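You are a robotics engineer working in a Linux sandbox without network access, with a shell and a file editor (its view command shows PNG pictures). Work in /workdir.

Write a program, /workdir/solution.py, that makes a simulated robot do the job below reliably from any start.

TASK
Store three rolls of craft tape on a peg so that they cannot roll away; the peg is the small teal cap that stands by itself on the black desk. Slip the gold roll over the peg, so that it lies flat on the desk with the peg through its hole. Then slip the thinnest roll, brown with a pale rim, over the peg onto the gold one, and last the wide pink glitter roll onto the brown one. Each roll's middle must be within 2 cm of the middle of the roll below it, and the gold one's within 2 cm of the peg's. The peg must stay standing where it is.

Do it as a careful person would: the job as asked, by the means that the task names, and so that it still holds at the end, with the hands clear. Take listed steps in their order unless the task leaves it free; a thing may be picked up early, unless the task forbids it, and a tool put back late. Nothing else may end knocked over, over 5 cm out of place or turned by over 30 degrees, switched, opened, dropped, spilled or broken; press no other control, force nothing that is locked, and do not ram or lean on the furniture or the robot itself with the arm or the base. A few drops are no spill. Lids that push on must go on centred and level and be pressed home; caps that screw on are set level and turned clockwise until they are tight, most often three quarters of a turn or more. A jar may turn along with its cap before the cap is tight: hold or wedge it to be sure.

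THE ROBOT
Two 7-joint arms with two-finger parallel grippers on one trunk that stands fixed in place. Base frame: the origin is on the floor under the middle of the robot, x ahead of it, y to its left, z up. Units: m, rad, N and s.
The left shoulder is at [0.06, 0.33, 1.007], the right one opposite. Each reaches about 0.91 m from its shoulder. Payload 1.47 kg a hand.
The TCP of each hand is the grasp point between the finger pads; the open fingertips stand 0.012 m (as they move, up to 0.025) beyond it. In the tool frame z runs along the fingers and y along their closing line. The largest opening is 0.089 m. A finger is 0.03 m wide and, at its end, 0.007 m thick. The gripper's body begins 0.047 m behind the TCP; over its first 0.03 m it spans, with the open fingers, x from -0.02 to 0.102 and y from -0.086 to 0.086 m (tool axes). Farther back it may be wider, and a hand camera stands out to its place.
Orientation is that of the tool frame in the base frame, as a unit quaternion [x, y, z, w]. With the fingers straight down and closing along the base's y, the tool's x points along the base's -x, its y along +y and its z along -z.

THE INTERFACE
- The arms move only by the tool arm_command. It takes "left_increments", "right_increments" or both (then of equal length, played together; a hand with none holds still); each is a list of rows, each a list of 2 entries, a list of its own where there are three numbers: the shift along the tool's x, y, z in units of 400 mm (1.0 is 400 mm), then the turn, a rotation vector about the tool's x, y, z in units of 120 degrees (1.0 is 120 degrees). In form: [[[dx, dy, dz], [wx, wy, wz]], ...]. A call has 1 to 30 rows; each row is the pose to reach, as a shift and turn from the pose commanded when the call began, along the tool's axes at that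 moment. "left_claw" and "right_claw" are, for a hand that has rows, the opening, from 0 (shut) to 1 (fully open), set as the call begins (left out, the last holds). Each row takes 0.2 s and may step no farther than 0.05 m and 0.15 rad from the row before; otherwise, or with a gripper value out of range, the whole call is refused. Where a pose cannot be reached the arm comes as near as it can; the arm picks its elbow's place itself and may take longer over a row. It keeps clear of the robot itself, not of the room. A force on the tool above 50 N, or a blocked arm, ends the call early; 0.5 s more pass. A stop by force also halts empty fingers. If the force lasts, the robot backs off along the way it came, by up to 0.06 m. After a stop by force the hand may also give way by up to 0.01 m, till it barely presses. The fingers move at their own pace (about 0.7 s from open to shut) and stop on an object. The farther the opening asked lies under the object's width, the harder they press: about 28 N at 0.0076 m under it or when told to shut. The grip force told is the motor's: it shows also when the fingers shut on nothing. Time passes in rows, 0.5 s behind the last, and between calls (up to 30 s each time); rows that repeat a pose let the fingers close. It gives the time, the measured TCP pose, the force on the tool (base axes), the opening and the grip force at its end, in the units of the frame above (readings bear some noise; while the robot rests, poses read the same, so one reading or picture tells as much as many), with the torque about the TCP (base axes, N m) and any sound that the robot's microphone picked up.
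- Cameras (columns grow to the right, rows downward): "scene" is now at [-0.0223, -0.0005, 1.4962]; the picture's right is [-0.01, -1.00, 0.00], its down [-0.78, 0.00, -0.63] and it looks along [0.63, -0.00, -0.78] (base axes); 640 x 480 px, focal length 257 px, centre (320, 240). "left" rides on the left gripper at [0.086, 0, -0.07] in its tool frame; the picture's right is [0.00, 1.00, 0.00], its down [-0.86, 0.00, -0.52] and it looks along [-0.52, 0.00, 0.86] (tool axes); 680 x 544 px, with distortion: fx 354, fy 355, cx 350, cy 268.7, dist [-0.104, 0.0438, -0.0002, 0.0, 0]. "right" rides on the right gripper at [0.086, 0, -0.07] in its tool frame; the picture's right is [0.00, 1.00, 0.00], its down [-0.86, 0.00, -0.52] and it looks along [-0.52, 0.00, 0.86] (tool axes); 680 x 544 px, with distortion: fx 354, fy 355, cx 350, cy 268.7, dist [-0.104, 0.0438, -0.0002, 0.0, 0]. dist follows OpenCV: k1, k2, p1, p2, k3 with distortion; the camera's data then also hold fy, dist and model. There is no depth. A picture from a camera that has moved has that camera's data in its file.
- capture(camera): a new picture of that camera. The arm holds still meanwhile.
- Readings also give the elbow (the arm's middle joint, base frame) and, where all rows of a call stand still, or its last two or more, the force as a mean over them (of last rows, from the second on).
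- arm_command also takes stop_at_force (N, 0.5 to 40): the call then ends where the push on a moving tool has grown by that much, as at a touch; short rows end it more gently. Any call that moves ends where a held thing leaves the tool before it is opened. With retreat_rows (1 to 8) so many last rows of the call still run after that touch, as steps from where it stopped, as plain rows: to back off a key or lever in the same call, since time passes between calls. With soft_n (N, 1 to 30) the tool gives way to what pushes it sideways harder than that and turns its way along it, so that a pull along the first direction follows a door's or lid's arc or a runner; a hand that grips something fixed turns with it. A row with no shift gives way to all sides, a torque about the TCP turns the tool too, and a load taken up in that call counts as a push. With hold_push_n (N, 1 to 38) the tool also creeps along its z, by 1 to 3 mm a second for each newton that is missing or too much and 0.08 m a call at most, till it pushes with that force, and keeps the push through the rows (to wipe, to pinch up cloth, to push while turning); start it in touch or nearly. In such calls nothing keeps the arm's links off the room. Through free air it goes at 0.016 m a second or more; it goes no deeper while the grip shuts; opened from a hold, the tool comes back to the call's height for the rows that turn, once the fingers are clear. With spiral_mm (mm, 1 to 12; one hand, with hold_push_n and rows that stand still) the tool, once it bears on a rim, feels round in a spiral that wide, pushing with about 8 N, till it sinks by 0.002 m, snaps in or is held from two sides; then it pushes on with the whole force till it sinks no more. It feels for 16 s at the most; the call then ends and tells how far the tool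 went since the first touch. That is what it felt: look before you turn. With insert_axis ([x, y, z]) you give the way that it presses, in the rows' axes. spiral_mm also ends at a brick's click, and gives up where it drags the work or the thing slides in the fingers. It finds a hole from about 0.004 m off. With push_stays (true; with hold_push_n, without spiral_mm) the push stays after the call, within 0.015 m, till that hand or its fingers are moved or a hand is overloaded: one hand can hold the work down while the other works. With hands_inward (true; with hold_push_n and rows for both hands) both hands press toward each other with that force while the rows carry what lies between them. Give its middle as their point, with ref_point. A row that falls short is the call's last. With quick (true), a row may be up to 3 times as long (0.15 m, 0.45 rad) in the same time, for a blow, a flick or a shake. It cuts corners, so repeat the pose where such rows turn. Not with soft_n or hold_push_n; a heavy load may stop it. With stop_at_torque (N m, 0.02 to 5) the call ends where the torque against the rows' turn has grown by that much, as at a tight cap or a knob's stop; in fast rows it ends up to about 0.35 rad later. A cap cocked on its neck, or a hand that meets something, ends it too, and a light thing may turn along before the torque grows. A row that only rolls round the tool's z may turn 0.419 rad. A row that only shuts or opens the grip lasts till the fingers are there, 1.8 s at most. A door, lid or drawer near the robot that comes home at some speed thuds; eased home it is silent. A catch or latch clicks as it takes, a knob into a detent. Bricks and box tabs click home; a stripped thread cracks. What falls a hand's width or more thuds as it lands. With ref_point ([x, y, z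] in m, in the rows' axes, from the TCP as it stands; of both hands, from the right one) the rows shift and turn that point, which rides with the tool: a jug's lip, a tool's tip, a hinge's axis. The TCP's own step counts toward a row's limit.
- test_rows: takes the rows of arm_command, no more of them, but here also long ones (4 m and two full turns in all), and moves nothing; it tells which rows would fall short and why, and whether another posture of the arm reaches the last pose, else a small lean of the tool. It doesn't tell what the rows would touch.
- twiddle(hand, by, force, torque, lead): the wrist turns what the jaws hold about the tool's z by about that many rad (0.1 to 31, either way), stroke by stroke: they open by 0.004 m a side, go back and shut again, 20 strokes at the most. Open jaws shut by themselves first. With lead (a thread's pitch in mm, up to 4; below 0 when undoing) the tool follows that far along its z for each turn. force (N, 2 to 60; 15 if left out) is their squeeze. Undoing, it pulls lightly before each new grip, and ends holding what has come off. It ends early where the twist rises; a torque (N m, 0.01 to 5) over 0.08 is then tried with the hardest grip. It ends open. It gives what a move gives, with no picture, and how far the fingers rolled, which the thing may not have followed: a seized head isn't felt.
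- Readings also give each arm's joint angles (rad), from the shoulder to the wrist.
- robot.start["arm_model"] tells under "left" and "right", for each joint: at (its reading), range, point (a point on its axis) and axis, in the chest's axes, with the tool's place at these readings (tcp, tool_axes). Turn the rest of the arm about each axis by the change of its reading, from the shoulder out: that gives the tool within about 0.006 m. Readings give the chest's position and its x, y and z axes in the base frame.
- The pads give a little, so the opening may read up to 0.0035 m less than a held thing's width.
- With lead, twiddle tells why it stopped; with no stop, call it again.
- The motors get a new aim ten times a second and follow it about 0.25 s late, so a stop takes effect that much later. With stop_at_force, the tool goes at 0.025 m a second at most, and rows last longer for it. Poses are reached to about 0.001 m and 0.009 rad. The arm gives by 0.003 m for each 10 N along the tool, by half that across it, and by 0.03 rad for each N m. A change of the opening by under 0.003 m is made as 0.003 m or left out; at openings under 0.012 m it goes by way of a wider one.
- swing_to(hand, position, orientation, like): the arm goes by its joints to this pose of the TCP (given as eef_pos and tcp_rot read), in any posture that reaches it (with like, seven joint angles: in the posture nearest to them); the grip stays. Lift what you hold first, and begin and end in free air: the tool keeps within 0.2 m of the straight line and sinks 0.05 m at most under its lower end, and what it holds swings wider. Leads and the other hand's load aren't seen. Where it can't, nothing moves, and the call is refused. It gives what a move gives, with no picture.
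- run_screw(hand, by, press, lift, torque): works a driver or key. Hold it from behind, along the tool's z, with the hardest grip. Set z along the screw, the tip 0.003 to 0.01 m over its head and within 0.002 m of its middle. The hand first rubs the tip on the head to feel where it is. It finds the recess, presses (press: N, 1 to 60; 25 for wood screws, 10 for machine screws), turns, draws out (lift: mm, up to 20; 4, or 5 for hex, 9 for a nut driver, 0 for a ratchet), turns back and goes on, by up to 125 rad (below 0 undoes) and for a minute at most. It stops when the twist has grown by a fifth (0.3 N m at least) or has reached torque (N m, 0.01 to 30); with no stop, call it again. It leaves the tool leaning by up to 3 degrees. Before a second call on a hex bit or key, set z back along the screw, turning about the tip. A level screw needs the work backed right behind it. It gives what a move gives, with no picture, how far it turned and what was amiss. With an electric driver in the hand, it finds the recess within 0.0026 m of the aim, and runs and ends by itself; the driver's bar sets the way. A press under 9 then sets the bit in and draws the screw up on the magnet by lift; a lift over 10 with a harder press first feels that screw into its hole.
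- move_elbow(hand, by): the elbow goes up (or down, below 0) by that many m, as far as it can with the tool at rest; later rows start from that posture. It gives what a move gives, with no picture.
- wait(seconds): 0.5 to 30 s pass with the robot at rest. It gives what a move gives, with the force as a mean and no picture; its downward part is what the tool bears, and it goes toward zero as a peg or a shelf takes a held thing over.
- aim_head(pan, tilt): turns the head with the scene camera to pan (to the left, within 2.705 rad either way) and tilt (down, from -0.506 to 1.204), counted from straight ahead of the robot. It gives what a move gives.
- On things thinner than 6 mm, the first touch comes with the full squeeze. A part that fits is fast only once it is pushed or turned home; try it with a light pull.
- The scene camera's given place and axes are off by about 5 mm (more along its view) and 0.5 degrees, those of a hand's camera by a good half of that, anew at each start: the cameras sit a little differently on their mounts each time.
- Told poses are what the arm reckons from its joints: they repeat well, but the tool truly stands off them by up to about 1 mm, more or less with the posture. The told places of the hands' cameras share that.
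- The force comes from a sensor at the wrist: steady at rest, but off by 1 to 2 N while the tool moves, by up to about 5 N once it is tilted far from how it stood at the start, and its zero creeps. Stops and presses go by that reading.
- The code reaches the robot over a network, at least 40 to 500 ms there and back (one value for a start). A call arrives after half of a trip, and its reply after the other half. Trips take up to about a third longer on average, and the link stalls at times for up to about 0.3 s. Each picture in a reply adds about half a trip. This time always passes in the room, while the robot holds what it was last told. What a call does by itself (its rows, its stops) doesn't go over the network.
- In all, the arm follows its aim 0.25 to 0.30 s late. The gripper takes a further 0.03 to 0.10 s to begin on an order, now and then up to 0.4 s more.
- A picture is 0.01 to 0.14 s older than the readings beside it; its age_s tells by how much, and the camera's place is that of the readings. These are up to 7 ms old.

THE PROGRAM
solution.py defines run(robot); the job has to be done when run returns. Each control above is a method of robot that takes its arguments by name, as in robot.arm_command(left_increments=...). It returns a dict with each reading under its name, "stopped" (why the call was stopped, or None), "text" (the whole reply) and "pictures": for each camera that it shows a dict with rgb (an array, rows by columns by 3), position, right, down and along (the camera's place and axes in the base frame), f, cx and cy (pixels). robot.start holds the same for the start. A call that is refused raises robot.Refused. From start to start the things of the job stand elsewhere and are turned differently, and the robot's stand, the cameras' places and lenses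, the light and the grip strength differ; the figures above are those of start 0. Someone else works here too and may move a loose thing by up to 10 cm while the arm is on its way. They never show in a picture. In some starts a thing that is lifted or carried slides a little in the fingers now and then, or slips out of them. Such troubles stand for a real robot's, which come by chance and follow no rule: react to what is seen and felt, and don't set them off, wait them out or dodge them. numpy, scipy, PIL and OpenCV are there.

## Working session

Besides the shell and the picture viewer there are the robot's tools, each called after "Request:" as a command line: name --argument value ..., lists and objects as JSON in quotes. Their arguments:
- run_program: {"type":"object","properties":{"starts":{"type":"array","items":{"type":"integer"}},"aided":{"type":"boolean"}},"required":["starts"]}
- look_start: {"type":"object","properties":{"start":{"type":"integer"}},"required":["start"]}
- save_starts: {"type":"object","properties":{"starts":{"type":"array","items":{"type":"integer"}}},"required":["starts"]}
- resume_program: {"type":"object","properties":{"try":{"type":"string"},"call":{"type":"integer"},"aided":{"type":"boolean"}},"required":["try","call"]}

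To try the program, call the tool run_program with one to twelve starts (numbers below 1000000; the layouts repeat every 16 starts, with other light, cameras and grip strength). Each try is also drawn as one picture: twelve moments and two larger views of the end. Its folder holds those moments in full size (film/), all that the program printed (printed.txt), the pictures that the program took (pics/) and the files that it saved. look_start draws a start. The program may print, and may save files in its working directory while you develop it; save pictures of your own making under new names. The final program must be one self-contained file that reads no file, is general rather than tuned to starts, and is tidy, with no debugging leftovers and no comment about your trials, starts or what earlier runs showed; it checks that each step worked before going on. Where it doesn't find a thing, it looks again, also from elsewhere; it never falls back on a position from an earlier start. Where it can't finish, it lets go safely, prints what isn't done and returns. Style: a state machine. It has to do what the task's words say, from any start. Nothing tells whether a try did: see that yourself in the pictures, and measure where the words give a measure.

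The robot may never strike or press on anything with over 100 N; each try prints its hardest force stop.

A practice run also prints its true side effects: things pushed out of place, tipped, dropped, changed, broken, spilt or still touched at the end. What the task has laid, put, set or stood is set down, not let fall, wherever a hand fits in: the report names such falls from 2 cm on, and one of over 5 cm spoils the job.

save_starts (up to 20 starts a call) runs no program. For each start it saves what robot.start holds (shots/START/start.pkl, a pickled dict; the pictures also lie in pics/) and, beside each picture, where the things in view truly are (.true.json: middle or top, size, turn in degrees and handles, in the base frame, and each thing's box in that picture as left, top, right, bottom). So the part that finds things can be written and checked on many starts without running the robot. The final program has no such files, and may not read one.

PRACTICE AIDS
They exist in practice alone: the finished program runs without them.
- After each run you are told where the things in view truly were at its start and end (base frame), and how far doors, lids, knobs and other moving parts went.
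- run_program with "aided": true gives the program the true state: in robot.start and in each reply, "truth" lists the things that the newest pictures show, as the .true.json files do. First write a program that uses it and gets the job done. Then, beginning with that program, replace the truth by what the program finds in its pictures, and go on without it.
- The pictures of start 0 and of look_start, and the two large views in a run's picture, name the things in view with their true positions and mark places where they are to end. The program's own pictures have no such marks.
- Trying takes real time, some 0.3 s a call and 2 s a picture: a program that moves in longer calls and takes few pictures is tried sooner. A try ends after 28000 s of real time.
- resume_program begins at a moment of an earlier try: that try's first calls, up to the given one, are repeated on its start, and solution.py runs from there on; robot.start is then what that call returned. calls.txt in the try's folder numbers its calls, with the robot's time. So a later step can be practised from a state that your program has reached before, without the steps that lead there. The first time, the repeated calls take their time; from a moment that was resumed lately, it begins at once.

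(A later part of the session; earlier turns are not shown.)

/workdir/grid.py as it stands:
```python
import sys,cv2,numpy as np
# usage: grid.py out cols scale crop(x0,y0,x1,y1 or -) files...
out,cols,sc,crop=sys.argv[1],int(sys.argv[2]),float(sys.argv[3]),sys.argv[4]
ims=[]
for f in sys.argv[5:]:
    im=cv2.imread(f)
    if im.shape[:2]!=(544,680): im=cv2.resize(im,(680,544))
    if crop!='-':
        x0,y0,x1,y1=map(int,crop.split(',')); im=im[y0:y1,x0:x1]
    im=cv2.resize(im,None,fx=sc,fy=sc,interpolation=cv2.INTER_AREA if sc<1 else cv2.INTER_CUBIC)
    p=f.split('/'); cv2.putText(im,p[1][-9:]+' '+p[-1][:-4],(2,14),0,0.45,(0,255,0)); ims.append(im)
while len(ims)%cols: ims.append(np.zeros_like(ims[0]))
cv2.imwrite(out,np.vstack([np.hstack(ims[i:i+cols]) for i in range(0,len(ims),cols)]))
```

Request:
run_program --starts '[71244,448605,806414,219007,937360,562721,14498,683075,350916,777781,128390,901463]' --aided false

```text
start 71244: the program ran to its end; ended at 172 s after 96 calls; force stops 0; side effects: none; picture: runs/024_start71244/film.png
truly, at the start (base frame, m): foil washi tape middle [0.668, -0.185, 0.756], turned 42.0 degrees; desk front strip top [0.74, 0.2, 0.75], turned -90.0 degrees; lettered washi tape middle [0.68, 0.46, 0.754], turned -148.0 degrees; glitter washi tape middle [0.729, 0.29, 0.758], turned 23.0 degrees; glue stick cap middle [0.74, -0.05, 0.767], turned -90.0 degrees
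truly, at the end (base frame, m): foil washi tape middle [0.74, -0.049, 0.756], turned 51.0 degrees; desk front strip top [0.74, 0.2, 0.75], turned -90.0 degrees; lettered washi tape middle [0.741, -0.05, 0.767], turned 172.0 degrees; glitter washi tape middle [0.74, -0.05, 0.779], turned -2.0 degrees
truly, parts that move: ink pad lid turns from 0 (shut) to 180 (open) degrees: 180 at the start, 180 to 180 on the way, 180 at the end
The gold, brown and pink rolls are on the peg.

start 448605: the program ran to its end; ended at 128 s after 93 calls; force stops 0; side effects: none; picture: runs/024_start448605/film.png
truly, at the start (base frame, m): foil washi tape middle [0.665, -0.295, 0.756], turned 149.0 degrees; desk front strip top [0.74, 0.15, 0.75], turned -90.0 degrees; lettered washi tape middle [0.857, -0.019, 0.754], turned -74.0 degrees; glitter washi tape middle [0.796, 0.206, 0.758], turned -113.0 degrees; glue stick cap middle [0.74, -0.1, 0.767], turned -90.0 degrees
truly, at the end (base frame, m): foil washi tape middle [0.741, -0.1, 0.756], turned 165.0 degrees; desk front strip top [0.74, 0.15, 0.75], turned -90.0 degrees; lettered washi tape middle [0.741, -0.1, 0.767], turned -76.0 degrees; glitter washi tape middle [0.741, -0.1, 0.779], turned -135.0 degrees; glue stick middle [0.74, 0.65, 0.791], turned -90.0 degrees
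truly, parts that move: ink pad lid turns from 0 (shut) to 180 (open) degrees: 180 at the start, 180 to 180 on the way, 180 at the end
The gold, brown and pink rolls are on the peg.

start 806414: the program ran to its end; ended at 191 s after 125 calls; force stops 0; side effects: none; picture: runs/024_start806414/film.png
truly, at the start (base frame, m): foil washi tape middle [0.626, -0.354, 0.756], turned -33.0 degrees; desk front strip top [0.69, 0.15, 0.75], turned -90.0 degrees; lettered washi tape middle [0.632, 0.289, 0.754], turned -33.0 degrees; glitter washi tape middle [0.714, 0.063, 0.758], turned -136.0 degrees; glue stick cap middle [0.69, -0.1, 0.767], turned -90.0 degrees; review notepad middle [0.929, -0.252, 0.752], turned -89.0 degrees; bead bracelet middle [0.91, -0.124, 0.755], turned -90.0 degrees; flower ruler middle [0.951, -0.176, 0.751], turned -89.0 degrees; chilli sticker sheet middle [0.939, -0.37, 0.75], its own corners [[0.848, -0.31, 0.75], [0.85, -0.433, 0.751], [1.029, -0.43, 0.75], [1.027, -0.307, 0.75]], 100% lying open; reading sticker middle [0.918, -0.056, 0.75], turned -90.0 degrees; bouquet sticker middle [0.976, -0.116, 0.75], turned -90.0 degrees
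truly, at the end (base frame, m): foil washi tape middle [0.691, -0.1, 0.756], turned -10.0 degrees; desk front strip top [0.69, 0.15, 0.75], turned -90.0 degrees; lettered washi tape middle [0.691, -0.101, 0.767], turned -64.0 degrees; glitter washi tape middle [0.691, -0.101, 0.779], turned -153.0 degrees; glue stick middle [0.69, 0.65, 0.791], turned -90.0 degrees; glue stick cap middle [0.69, -0.1, 0.767], turned -90.0 degrees
truly, parts that move: ink pad lid turns from 0 (shut) to 180 (open) degrees: 180 at the start, 180 to 180 on the way, 180 at the end
The gold roll slipped out of the fingers.
The gold roll slipped out of the fingers.
The gold, brown and pink rolls are on the peg.

start 219007: the program ran to its end; ended at 159 s after 92 calls; force stops 0; side effects: none; picture: runs/024_start219007/film.png
truly, at the start (base frame, m): foil washi tape middle [0.777, -0.416, 0.756], turned -174.0 degrees; desk front strip top [0.74, 0.2, 0.75], turned -90.0 degrees; lettered washi tape middle [0.669, 0.088, 0.754], turned -60.0 degrees; glitter washi tape middle [0.649, -0.02, 0.758], turned 62.0 degrees; glue stick cap middle [0.74, -0.05, 0.767], turned -90.0 degrees
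truly, at the end (base frame, m): foil washi tape middle [0.74, -0.05, 0.756], turned -145.0 degrees; desk front strip top [0.74, 0.2, 0.75], turned -90.0 degrees; lettered washi tape middle [0.742, -0.051, 0.767], turned -68.0 degrees; glitter washi tape middle [0.74, -0.051, 0.779], turned 63.0 degrees
The gold, brown and pink rolls are on the peg.

start 937360: the program ran to its end; ended at 127 s after 91 calls; force stops 0; side effects: none; picture: runs/024_start937360/film.png
truly, at the start (base frame, m): foil washi tape middle [0.796, -0.257, 0.756], turned 73.0 degrees; desk front strip top [0.69, 0.2, 0.75], turned -90.0 degrees; lettered washi tape middle [0.794, 0.432, 0.754], turned -53.0 degrees; glitter washi tape middle [0.731, 0.157, 0.758], turned -2.0 degrees
truly, at the end (base frame, m): foil washi tape middle [0.693, -0.05, 0.756], turned 88.0 degrees; desk front strip top [0.69, 0.2, 0.75], turned -90.0 degrees; lettered washi tape middle [0.691, -0.051, 0.767], turned -92.0 degrees; glitter washi tape middle [0.69, -0.051, 0.779], turned -19.0 degrees; glue stick middle [0.69, 0.7, 0.791], turned -90.0 degrees
truly, parts that move: ink pad lid turns from 0 (shut) to 180 (open) degrees: 180 at the start, 180 to 180 on the way, 180 at the end; stapler arm turns from 0 (shut) to 9 (open) degrees: -0 at the start, -0 to -0 on the way, -0 at the end; punch button slides from 0 (shut) to 6 (open) mm: -0 at the start, -0 to -0 on the way, -0 at the end
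The gold, brown and pink rolls are on the peg.

start 562721: the program ran to its end; ended at 142 s after 98 calls; force stops 0; side effects: none; picture: runs/024_start562721/film.png
truly, at the start (base frame, m): foil washi tape middle [0.629, -0.401, 0.756], turned 2.0 degrees; desk front strip top [0.69, 0.2, 0.75], turned -90.0 degrees; lettered washi tape middle [0.772, 0.359, 0.754], turned 64.0 degrees; glitter washi tape middle [0.758, 0.012, 0.758], turned -133.0 degrees; glue stick cap middle [0.69, -0.05, 0.767], turned -90.0 degrees
truly, at the end (base frame, m): foil washi tape middle [0.69, -0.05, 0.756], turned 30.0 degrees; desk front strip top [0.69, 0.2, 0.75], turned -90.0 degrees; lettered washi tape middle [0.691, -0.051, 0.767], turned 30.0 degrees; glitter washi tape middle [0.691, -0.05, 0.779], turned -135.0 degrees; glue stick middle [0.69, 0.7, 0.791], turned -90.0 degrees
truly, parts that move: stapler arm turns from 0 (shut) to 9 (open) degrees: -0 at the start, -0 to -0 on the way, -0 at the end; ink pad lid turns from 0 (shut) to 180 (open) degrees: 180 at the start, 180 to 180 on the way, 180 at the end; punch button slides from 0 (shut) to 6 (open) mm: -0 at the start, -0 to -0 on the way, -0 at the end
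The gold, brown and pink rolls are on the peg.

start 14498: the program ran to its end; ended at 165 s after 108 calls; force stops 0; side effects: none; picture: runs/024_start14498/film.png
truly, at the start (base frame, m): foil washi tape middle [0.716, -0.294, 0.756], turned 171.0 degrees; desk front strip top [0.74, 0.15, 0.75], turned -90.0 degrees; lettered washi tape middle [0.702, 0.299, 0.754], turned -92.0 degrees; glitter washi tape middle [0.832, 0.028, 0.758], turned 177.0 degrees
truly, at the end (base frame, m): foil washi tape middle [0.741, -0.1, 0.756], turned -174.0 degrees; desk front strip top [0.74, 0.15, 0.75], turned -90.0 degrees; lettered washi tape middle [0.741, -0.101, 0.767], turned -122.0 degrees; glitter washi tape middle [0.74, -0.101, 0.779], turned 169.0 degrees; glue stick middle [0.74, 0.65, 0.791], turned -90.0 degrees
truly, parts that move: ink pad lid turns from 0 (shut) to 180 (open) degrees: 180 at the start, 180 to 180 on the way, 180 at the end; stapler arm turns from 0 (shut) to 9 (open) degrees: -0 at the start, -0 to -0 on the way, -0 at the end
The brown roll slipped out of the fingers.
The gold, brown and pink rolls are on the peg.

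start 683075: the program ran to its end; ended at 175 s after 109 calls; force stops 0; side effects: none; picture: runs/024_start683075/film.png
truly, at the start (base frame, m): foil washi tape middle [0.593, -0.383, 0.756], turned -125.0 degrees; desk front strip top [0.64, 0.2, 0.75], turned -90.0 degrees; lettered washi tape middle [0.617, 0.025, 0.754], turned -42.0 degrees; glitter washi tape middle [0.53, 0.147, 0.758], turned -77.0 degrees; glue stick cap middle [0.64, -0.05, 0.767], turned -90.0 degrees; eye patch sachet middle [0.87, -0.435, 0.754], turned -85.0 degrees; chilli sticker sheet middle [0.889, -0.32, 0.75], its own corners [[0.798, -0.26, 0.75], [0.801, -0.383, 0.751], [0.98, -0.38, 0.75], [0.977, -0.256, 0.75]], 100% lying open; review notepad middle [0.879, -0.202, 0.752], turned -89.0 degrees; tube cap middle [0.921, -0.375, 0.764], turned 87.0 degrees; face mask sachet middle [0.879, -0.524, 0.751], turned -88.0 degrees
truly, at the end (base frame, m): foil washi tape middle [0.641, -0.049, 0.756], turned -95.0 degrees; desk front strip top [0.64, 0.2, 0.75], turned -90.0 degrees; lettered washi tape middle [0.641, -0.051, 0.767], turned -47.0 degrees; glitter washi tape middle [0.64, -0.051, 0.779], turned -90.0 degrees; glue stick middle [0.64, 0.7, 0.791], turned -90.0 degrees; box lid middle [0.885, 0.295, 0.847], turned -90.0 degrees; eye patch sachet middle [0.87, -0.435, 0.754], turned -85.0 degrees
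The gold roll slipped out of the fingers.
The gold, brown and pink rolls are on the peg.

start 350916: the program ran to its end; ended at 170 s after 109 calls; force stops 0; side effects: none; picture: runs/024_start350916/film.png
truly, at the start (base frame, m): foil washi tape middle [0.651, -0.422, 0.756], turned -132.0 degrees; desk front strip top [0.69, 0.15, 0.75], turned -90.0 degrees; lettered washi tape middle [0.727, 0.122, 0.754], turned 132.0 degrees; glitter washi tape middle [0.587, -0.109, 0.758], turned -112.0 degrees; glue stick cap middle [0.69, -0.1, 0.767], turned -90.0 degrees
truly, at the end (base frame, m): foil washi tape middle [0.69, -0.1, 0.756], turned -101.0 degrees; desk front strip top [0.69, 0.15, 0.75], turned -90.0 degrees; lettered washi tape middle [0.69, -0.101, 0.767], turned 116.0 degrees; glitter washi tape middle [0.69, -0.1, 0.779], turned -115.0 degrees; glue stick middle [0.69, 0.65, 0.791], turned -90.0 degrees; glue stick cap middle [0.69, -0.1, 0.767], turned -90.0 degrees
truly, parts that move: ink pad lid turns from 0 (shut) to 180 (open) degrees: 180 at the start, 180 to 180 on the way, 180 at the end
The brown roll slipped out of the fingers.
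The gold, brown and pink rolls are on the peg.

start 777781: the program ran to its end; ended at 146 s after 97 calls; force stops 0; side effects: none; picture: runs/024_start777781/film.png
truly, at the start (base frame, m): foil washi tape middle [0.654, -0.22, 0.756], turned 65.0 degrees; desk front strip top [0.74, 0.2, 0.75], turned -90.0 degrees; lettered washi tape middle [0.774, 0.33, 0.754], turned 92.0 degrees; glitter washi tape middle [0.659, 0.258, 0.758], turned -124.0 degrees; glue stick cap middle [0.74, -0.05, 0.767], turned -90.0 degrees
truly, at the end (base frame, m): foil washi tape middle [0.741, -0.05, 0.756], turned 80.0 degrees; desk front strip top [0.74, 0.2, 0.75], turned -90.0 degrees; lettered washi tape middle [0.741, -0.05, 0.767], turned 63.0 degrees; glitter washi tape middle [0.742, -0.051, 0.779], turned -149.0 degrees; glue stick middle [0.74, 0.7, 0.791], turned -90.0 degrees
truly, parts that move: ink pad lid turns from 0 (shut) to 180 (open) degrees: 180 at the start, 180 to 180 on the way, 180 at the end
The gold, brown and pink rolls are on the peg.

start 128390: the program ran to its end; ended at 132 s after 98 calls; force stops 0; side effects: none; picture: runs/024_start128390/film.png
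truly, at the start (base frame, m): foil washi tape middle [0.8, -0.01, 0.756], turned -4.0 degrees; desk front strip top [0.74, 0.2, 0.75], turned -90.0 degrees; lettered washi tape middle [0.724, 0.104, 0.754], turned -144.0 degrees; glitter washi tape middle [0.861, -0.105, 0.758], turned -167.0 degrees; glue stick cap middle [0.74, -0.05, 0.767], turned -90.0 degrees
truly, at the end (base frame, m): foil washi tape middle [0.74, -0.05, 0.756], turned -5.0 degrees; desk front strip top [0.74, 0.2, 0.75], turned -90.0 degrees; lettered washi tape middle [0.741, -0.05, 0.767], turned -154.0 degrees; glitter washi tape middle [0.741, -0.05, 0.779], turned -160.0 degrees
The gold, brown and pink rolls are on the peg.

start 901463: the program ran to its end; ended at 160 s after 98 calls; force stops 0; side effects: none; picture: runs/024_start901463/film.png
truly, at the start (base frame, m): foil washi tape middle [0.58, -0.373, 0.756], turned -145.0 degrees; desk front strip top [0.69, 0.25, 0.75], turned -90.0 degrees; lettered washi tape middle [0.641, 0.173, 0.754], turned -137.0 degrees; glitter washi tape middle [0.794, 0.011, 0.758], turned 102.0 degrees; glue stick cap middle [0.69, 0.0, 0.767], turned -90.0 degrees
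truly, at the end (base frame, m): foil washi tape middle [0.691, 0.001, 0.756], turned -110.0 degrees; desk front strip top [0.69, 0.25, 0.75], turned -90.0 degrees; lettered washi tape middle [0.692, -0.001, 0.767], turned -149.0 degrees; glitter washi tape middle [0.691, 0.0, 0.779], turned 98.0 degrees
The gold, brown and pink rolls are on the peg.
```

```bash
cd /workdir && python3 grid.py pics/a.png 9 0.9 260,280,440,450 $(for d in runs/02[234]_*; do ls $d/pics/*.png | tail -1; done); echo "tries with slips: $(grep -l slipped runs/02[234]_*/printed.txt | wc -l); slips: $(cat runs/02[234]_*/printed.txt | grep -c slipped); tries: $(ls -d runs/02[234]_* | wc -l)"; md5sum solution.py runs/02[234]_*/solution.py | cut -c1-32 | sort | uniq -c; grep -nE "open\(|pickle|truth|debug|start [0-9]|import " solution.py; sed -n '/def revisit/,/def set_down/p;/def lost/,/def back_off/p' solution.py
```

```text
tries with slips: 11; slips: 14; tries: 36
     37 2e557e0af6ace339e176d9a895c06d48
8:from contextlib import suppress
9:from dataclasses import dataclass
10:from enum import Enum, auto
11:from itertools import cycle
13:import cv2
14:import numpy as np
15:from scipy.ndimage import gaussian_filter1d, maximum_filter
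16:from scipy.spatial.transform import Rotation
    def revisit(self):
        """It takes a calibrated camera to tell the rolls of the stack apart by their height."""
        self.use(min(self.arms, key=lambda arm: (arm.seen_desk is None, arm is not self.arm)))
        self.put = best_stance(self.arm, self.above(self.peg, TRAVEL_HEIGHT), LEAN, [])
        self.travel(self.arm, self.put.pose)
        return State.CHECK

    def unhook(self):
        """The jaws close across the slope, where the roll has its full width."""
        middle, slope = self.tilted
        self.loose = [loose for loose in self.loose if apart(loose.place, middle) > 0.03]
        point = self.above(middle, GRIP_HEIGHT)
        if apart(middle, self.peg) < 0.024:
            point[2] = max(self.stack_top + 0.002, self.peg_top[2] - 0.016)
        plans = [(best_stance(arm, point, LEAN, self.obstacles(), self.failed, slope), arm)
                 for arm in self.arms]
        stance, arm = min(plans, key=lambda plan: plan[0].cost + (plan[1] is not self.arm))
        self.use(arm)
        self.travel(arm, stance.pose.at(z=self.desk + TRAVEL_HEIGHT), stance.opening)
        arm.move(stance.pose.at(z=self.desk + 0.06))
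        arm.feel_down(point[2])
        if not self.close_on_roll():
            self.failed.append((arm.name, stance.pose.yaw))
            return self.setback(State.REVISIT)
        self.rise(arm, CARRY_HEIGHT + 0.01)
        return State.SET_DOWN

    def set_down(self):
    def lost(self):
        print(f"The {self.roll.name} slipped out of the fingers.")
        arm = self.arm
        place = arm.here.point
        self.check_due = True
        self.let_go(self.put.opening)
        self.rise(arm)
        arm.move(arm.here.at(z=self.desk + 0.12).back(LOOK_BACK))
        known = list(self.loose)
        new = [entry for entry in self.note_rolls(self.look(), place, 0.2) if entry not in known]
        if len(new) != 1 or apart(new[0].place, self.peg) < 0.055:
            return State.REVISIT
        new[0].shape = self.roll
        return State.CHOOSE

    def back_off(self):
```

View /workdir/pics/a.png

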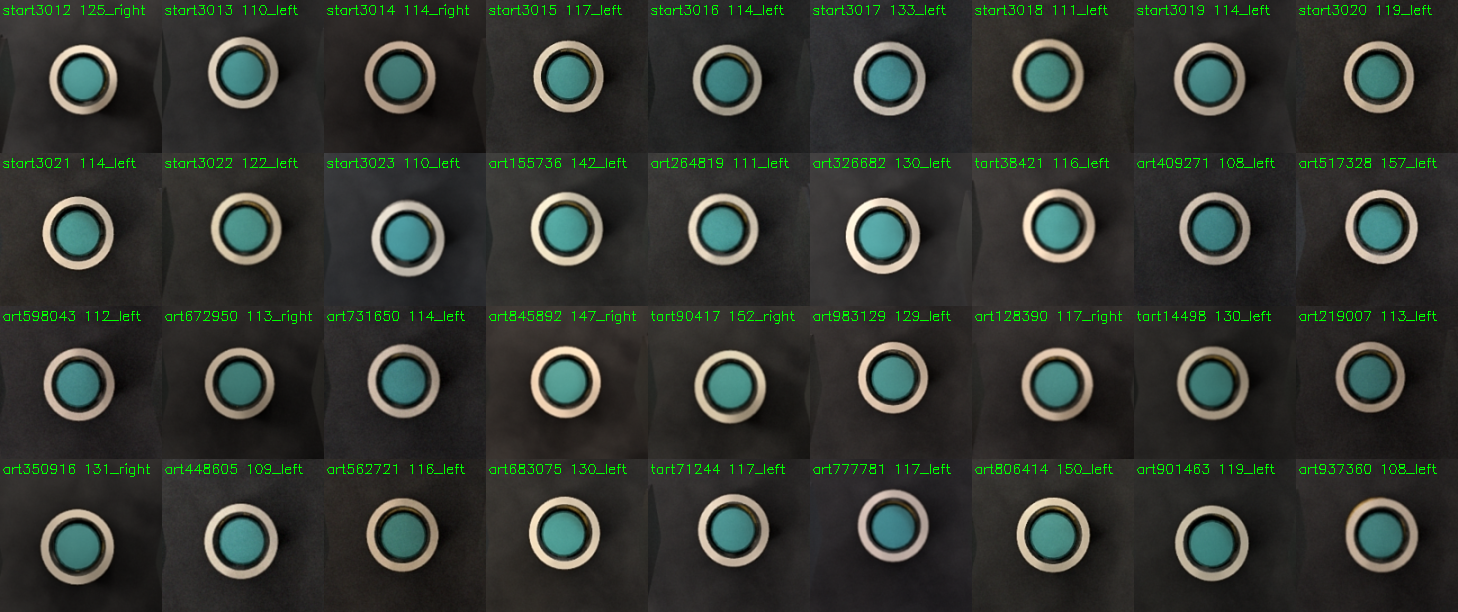

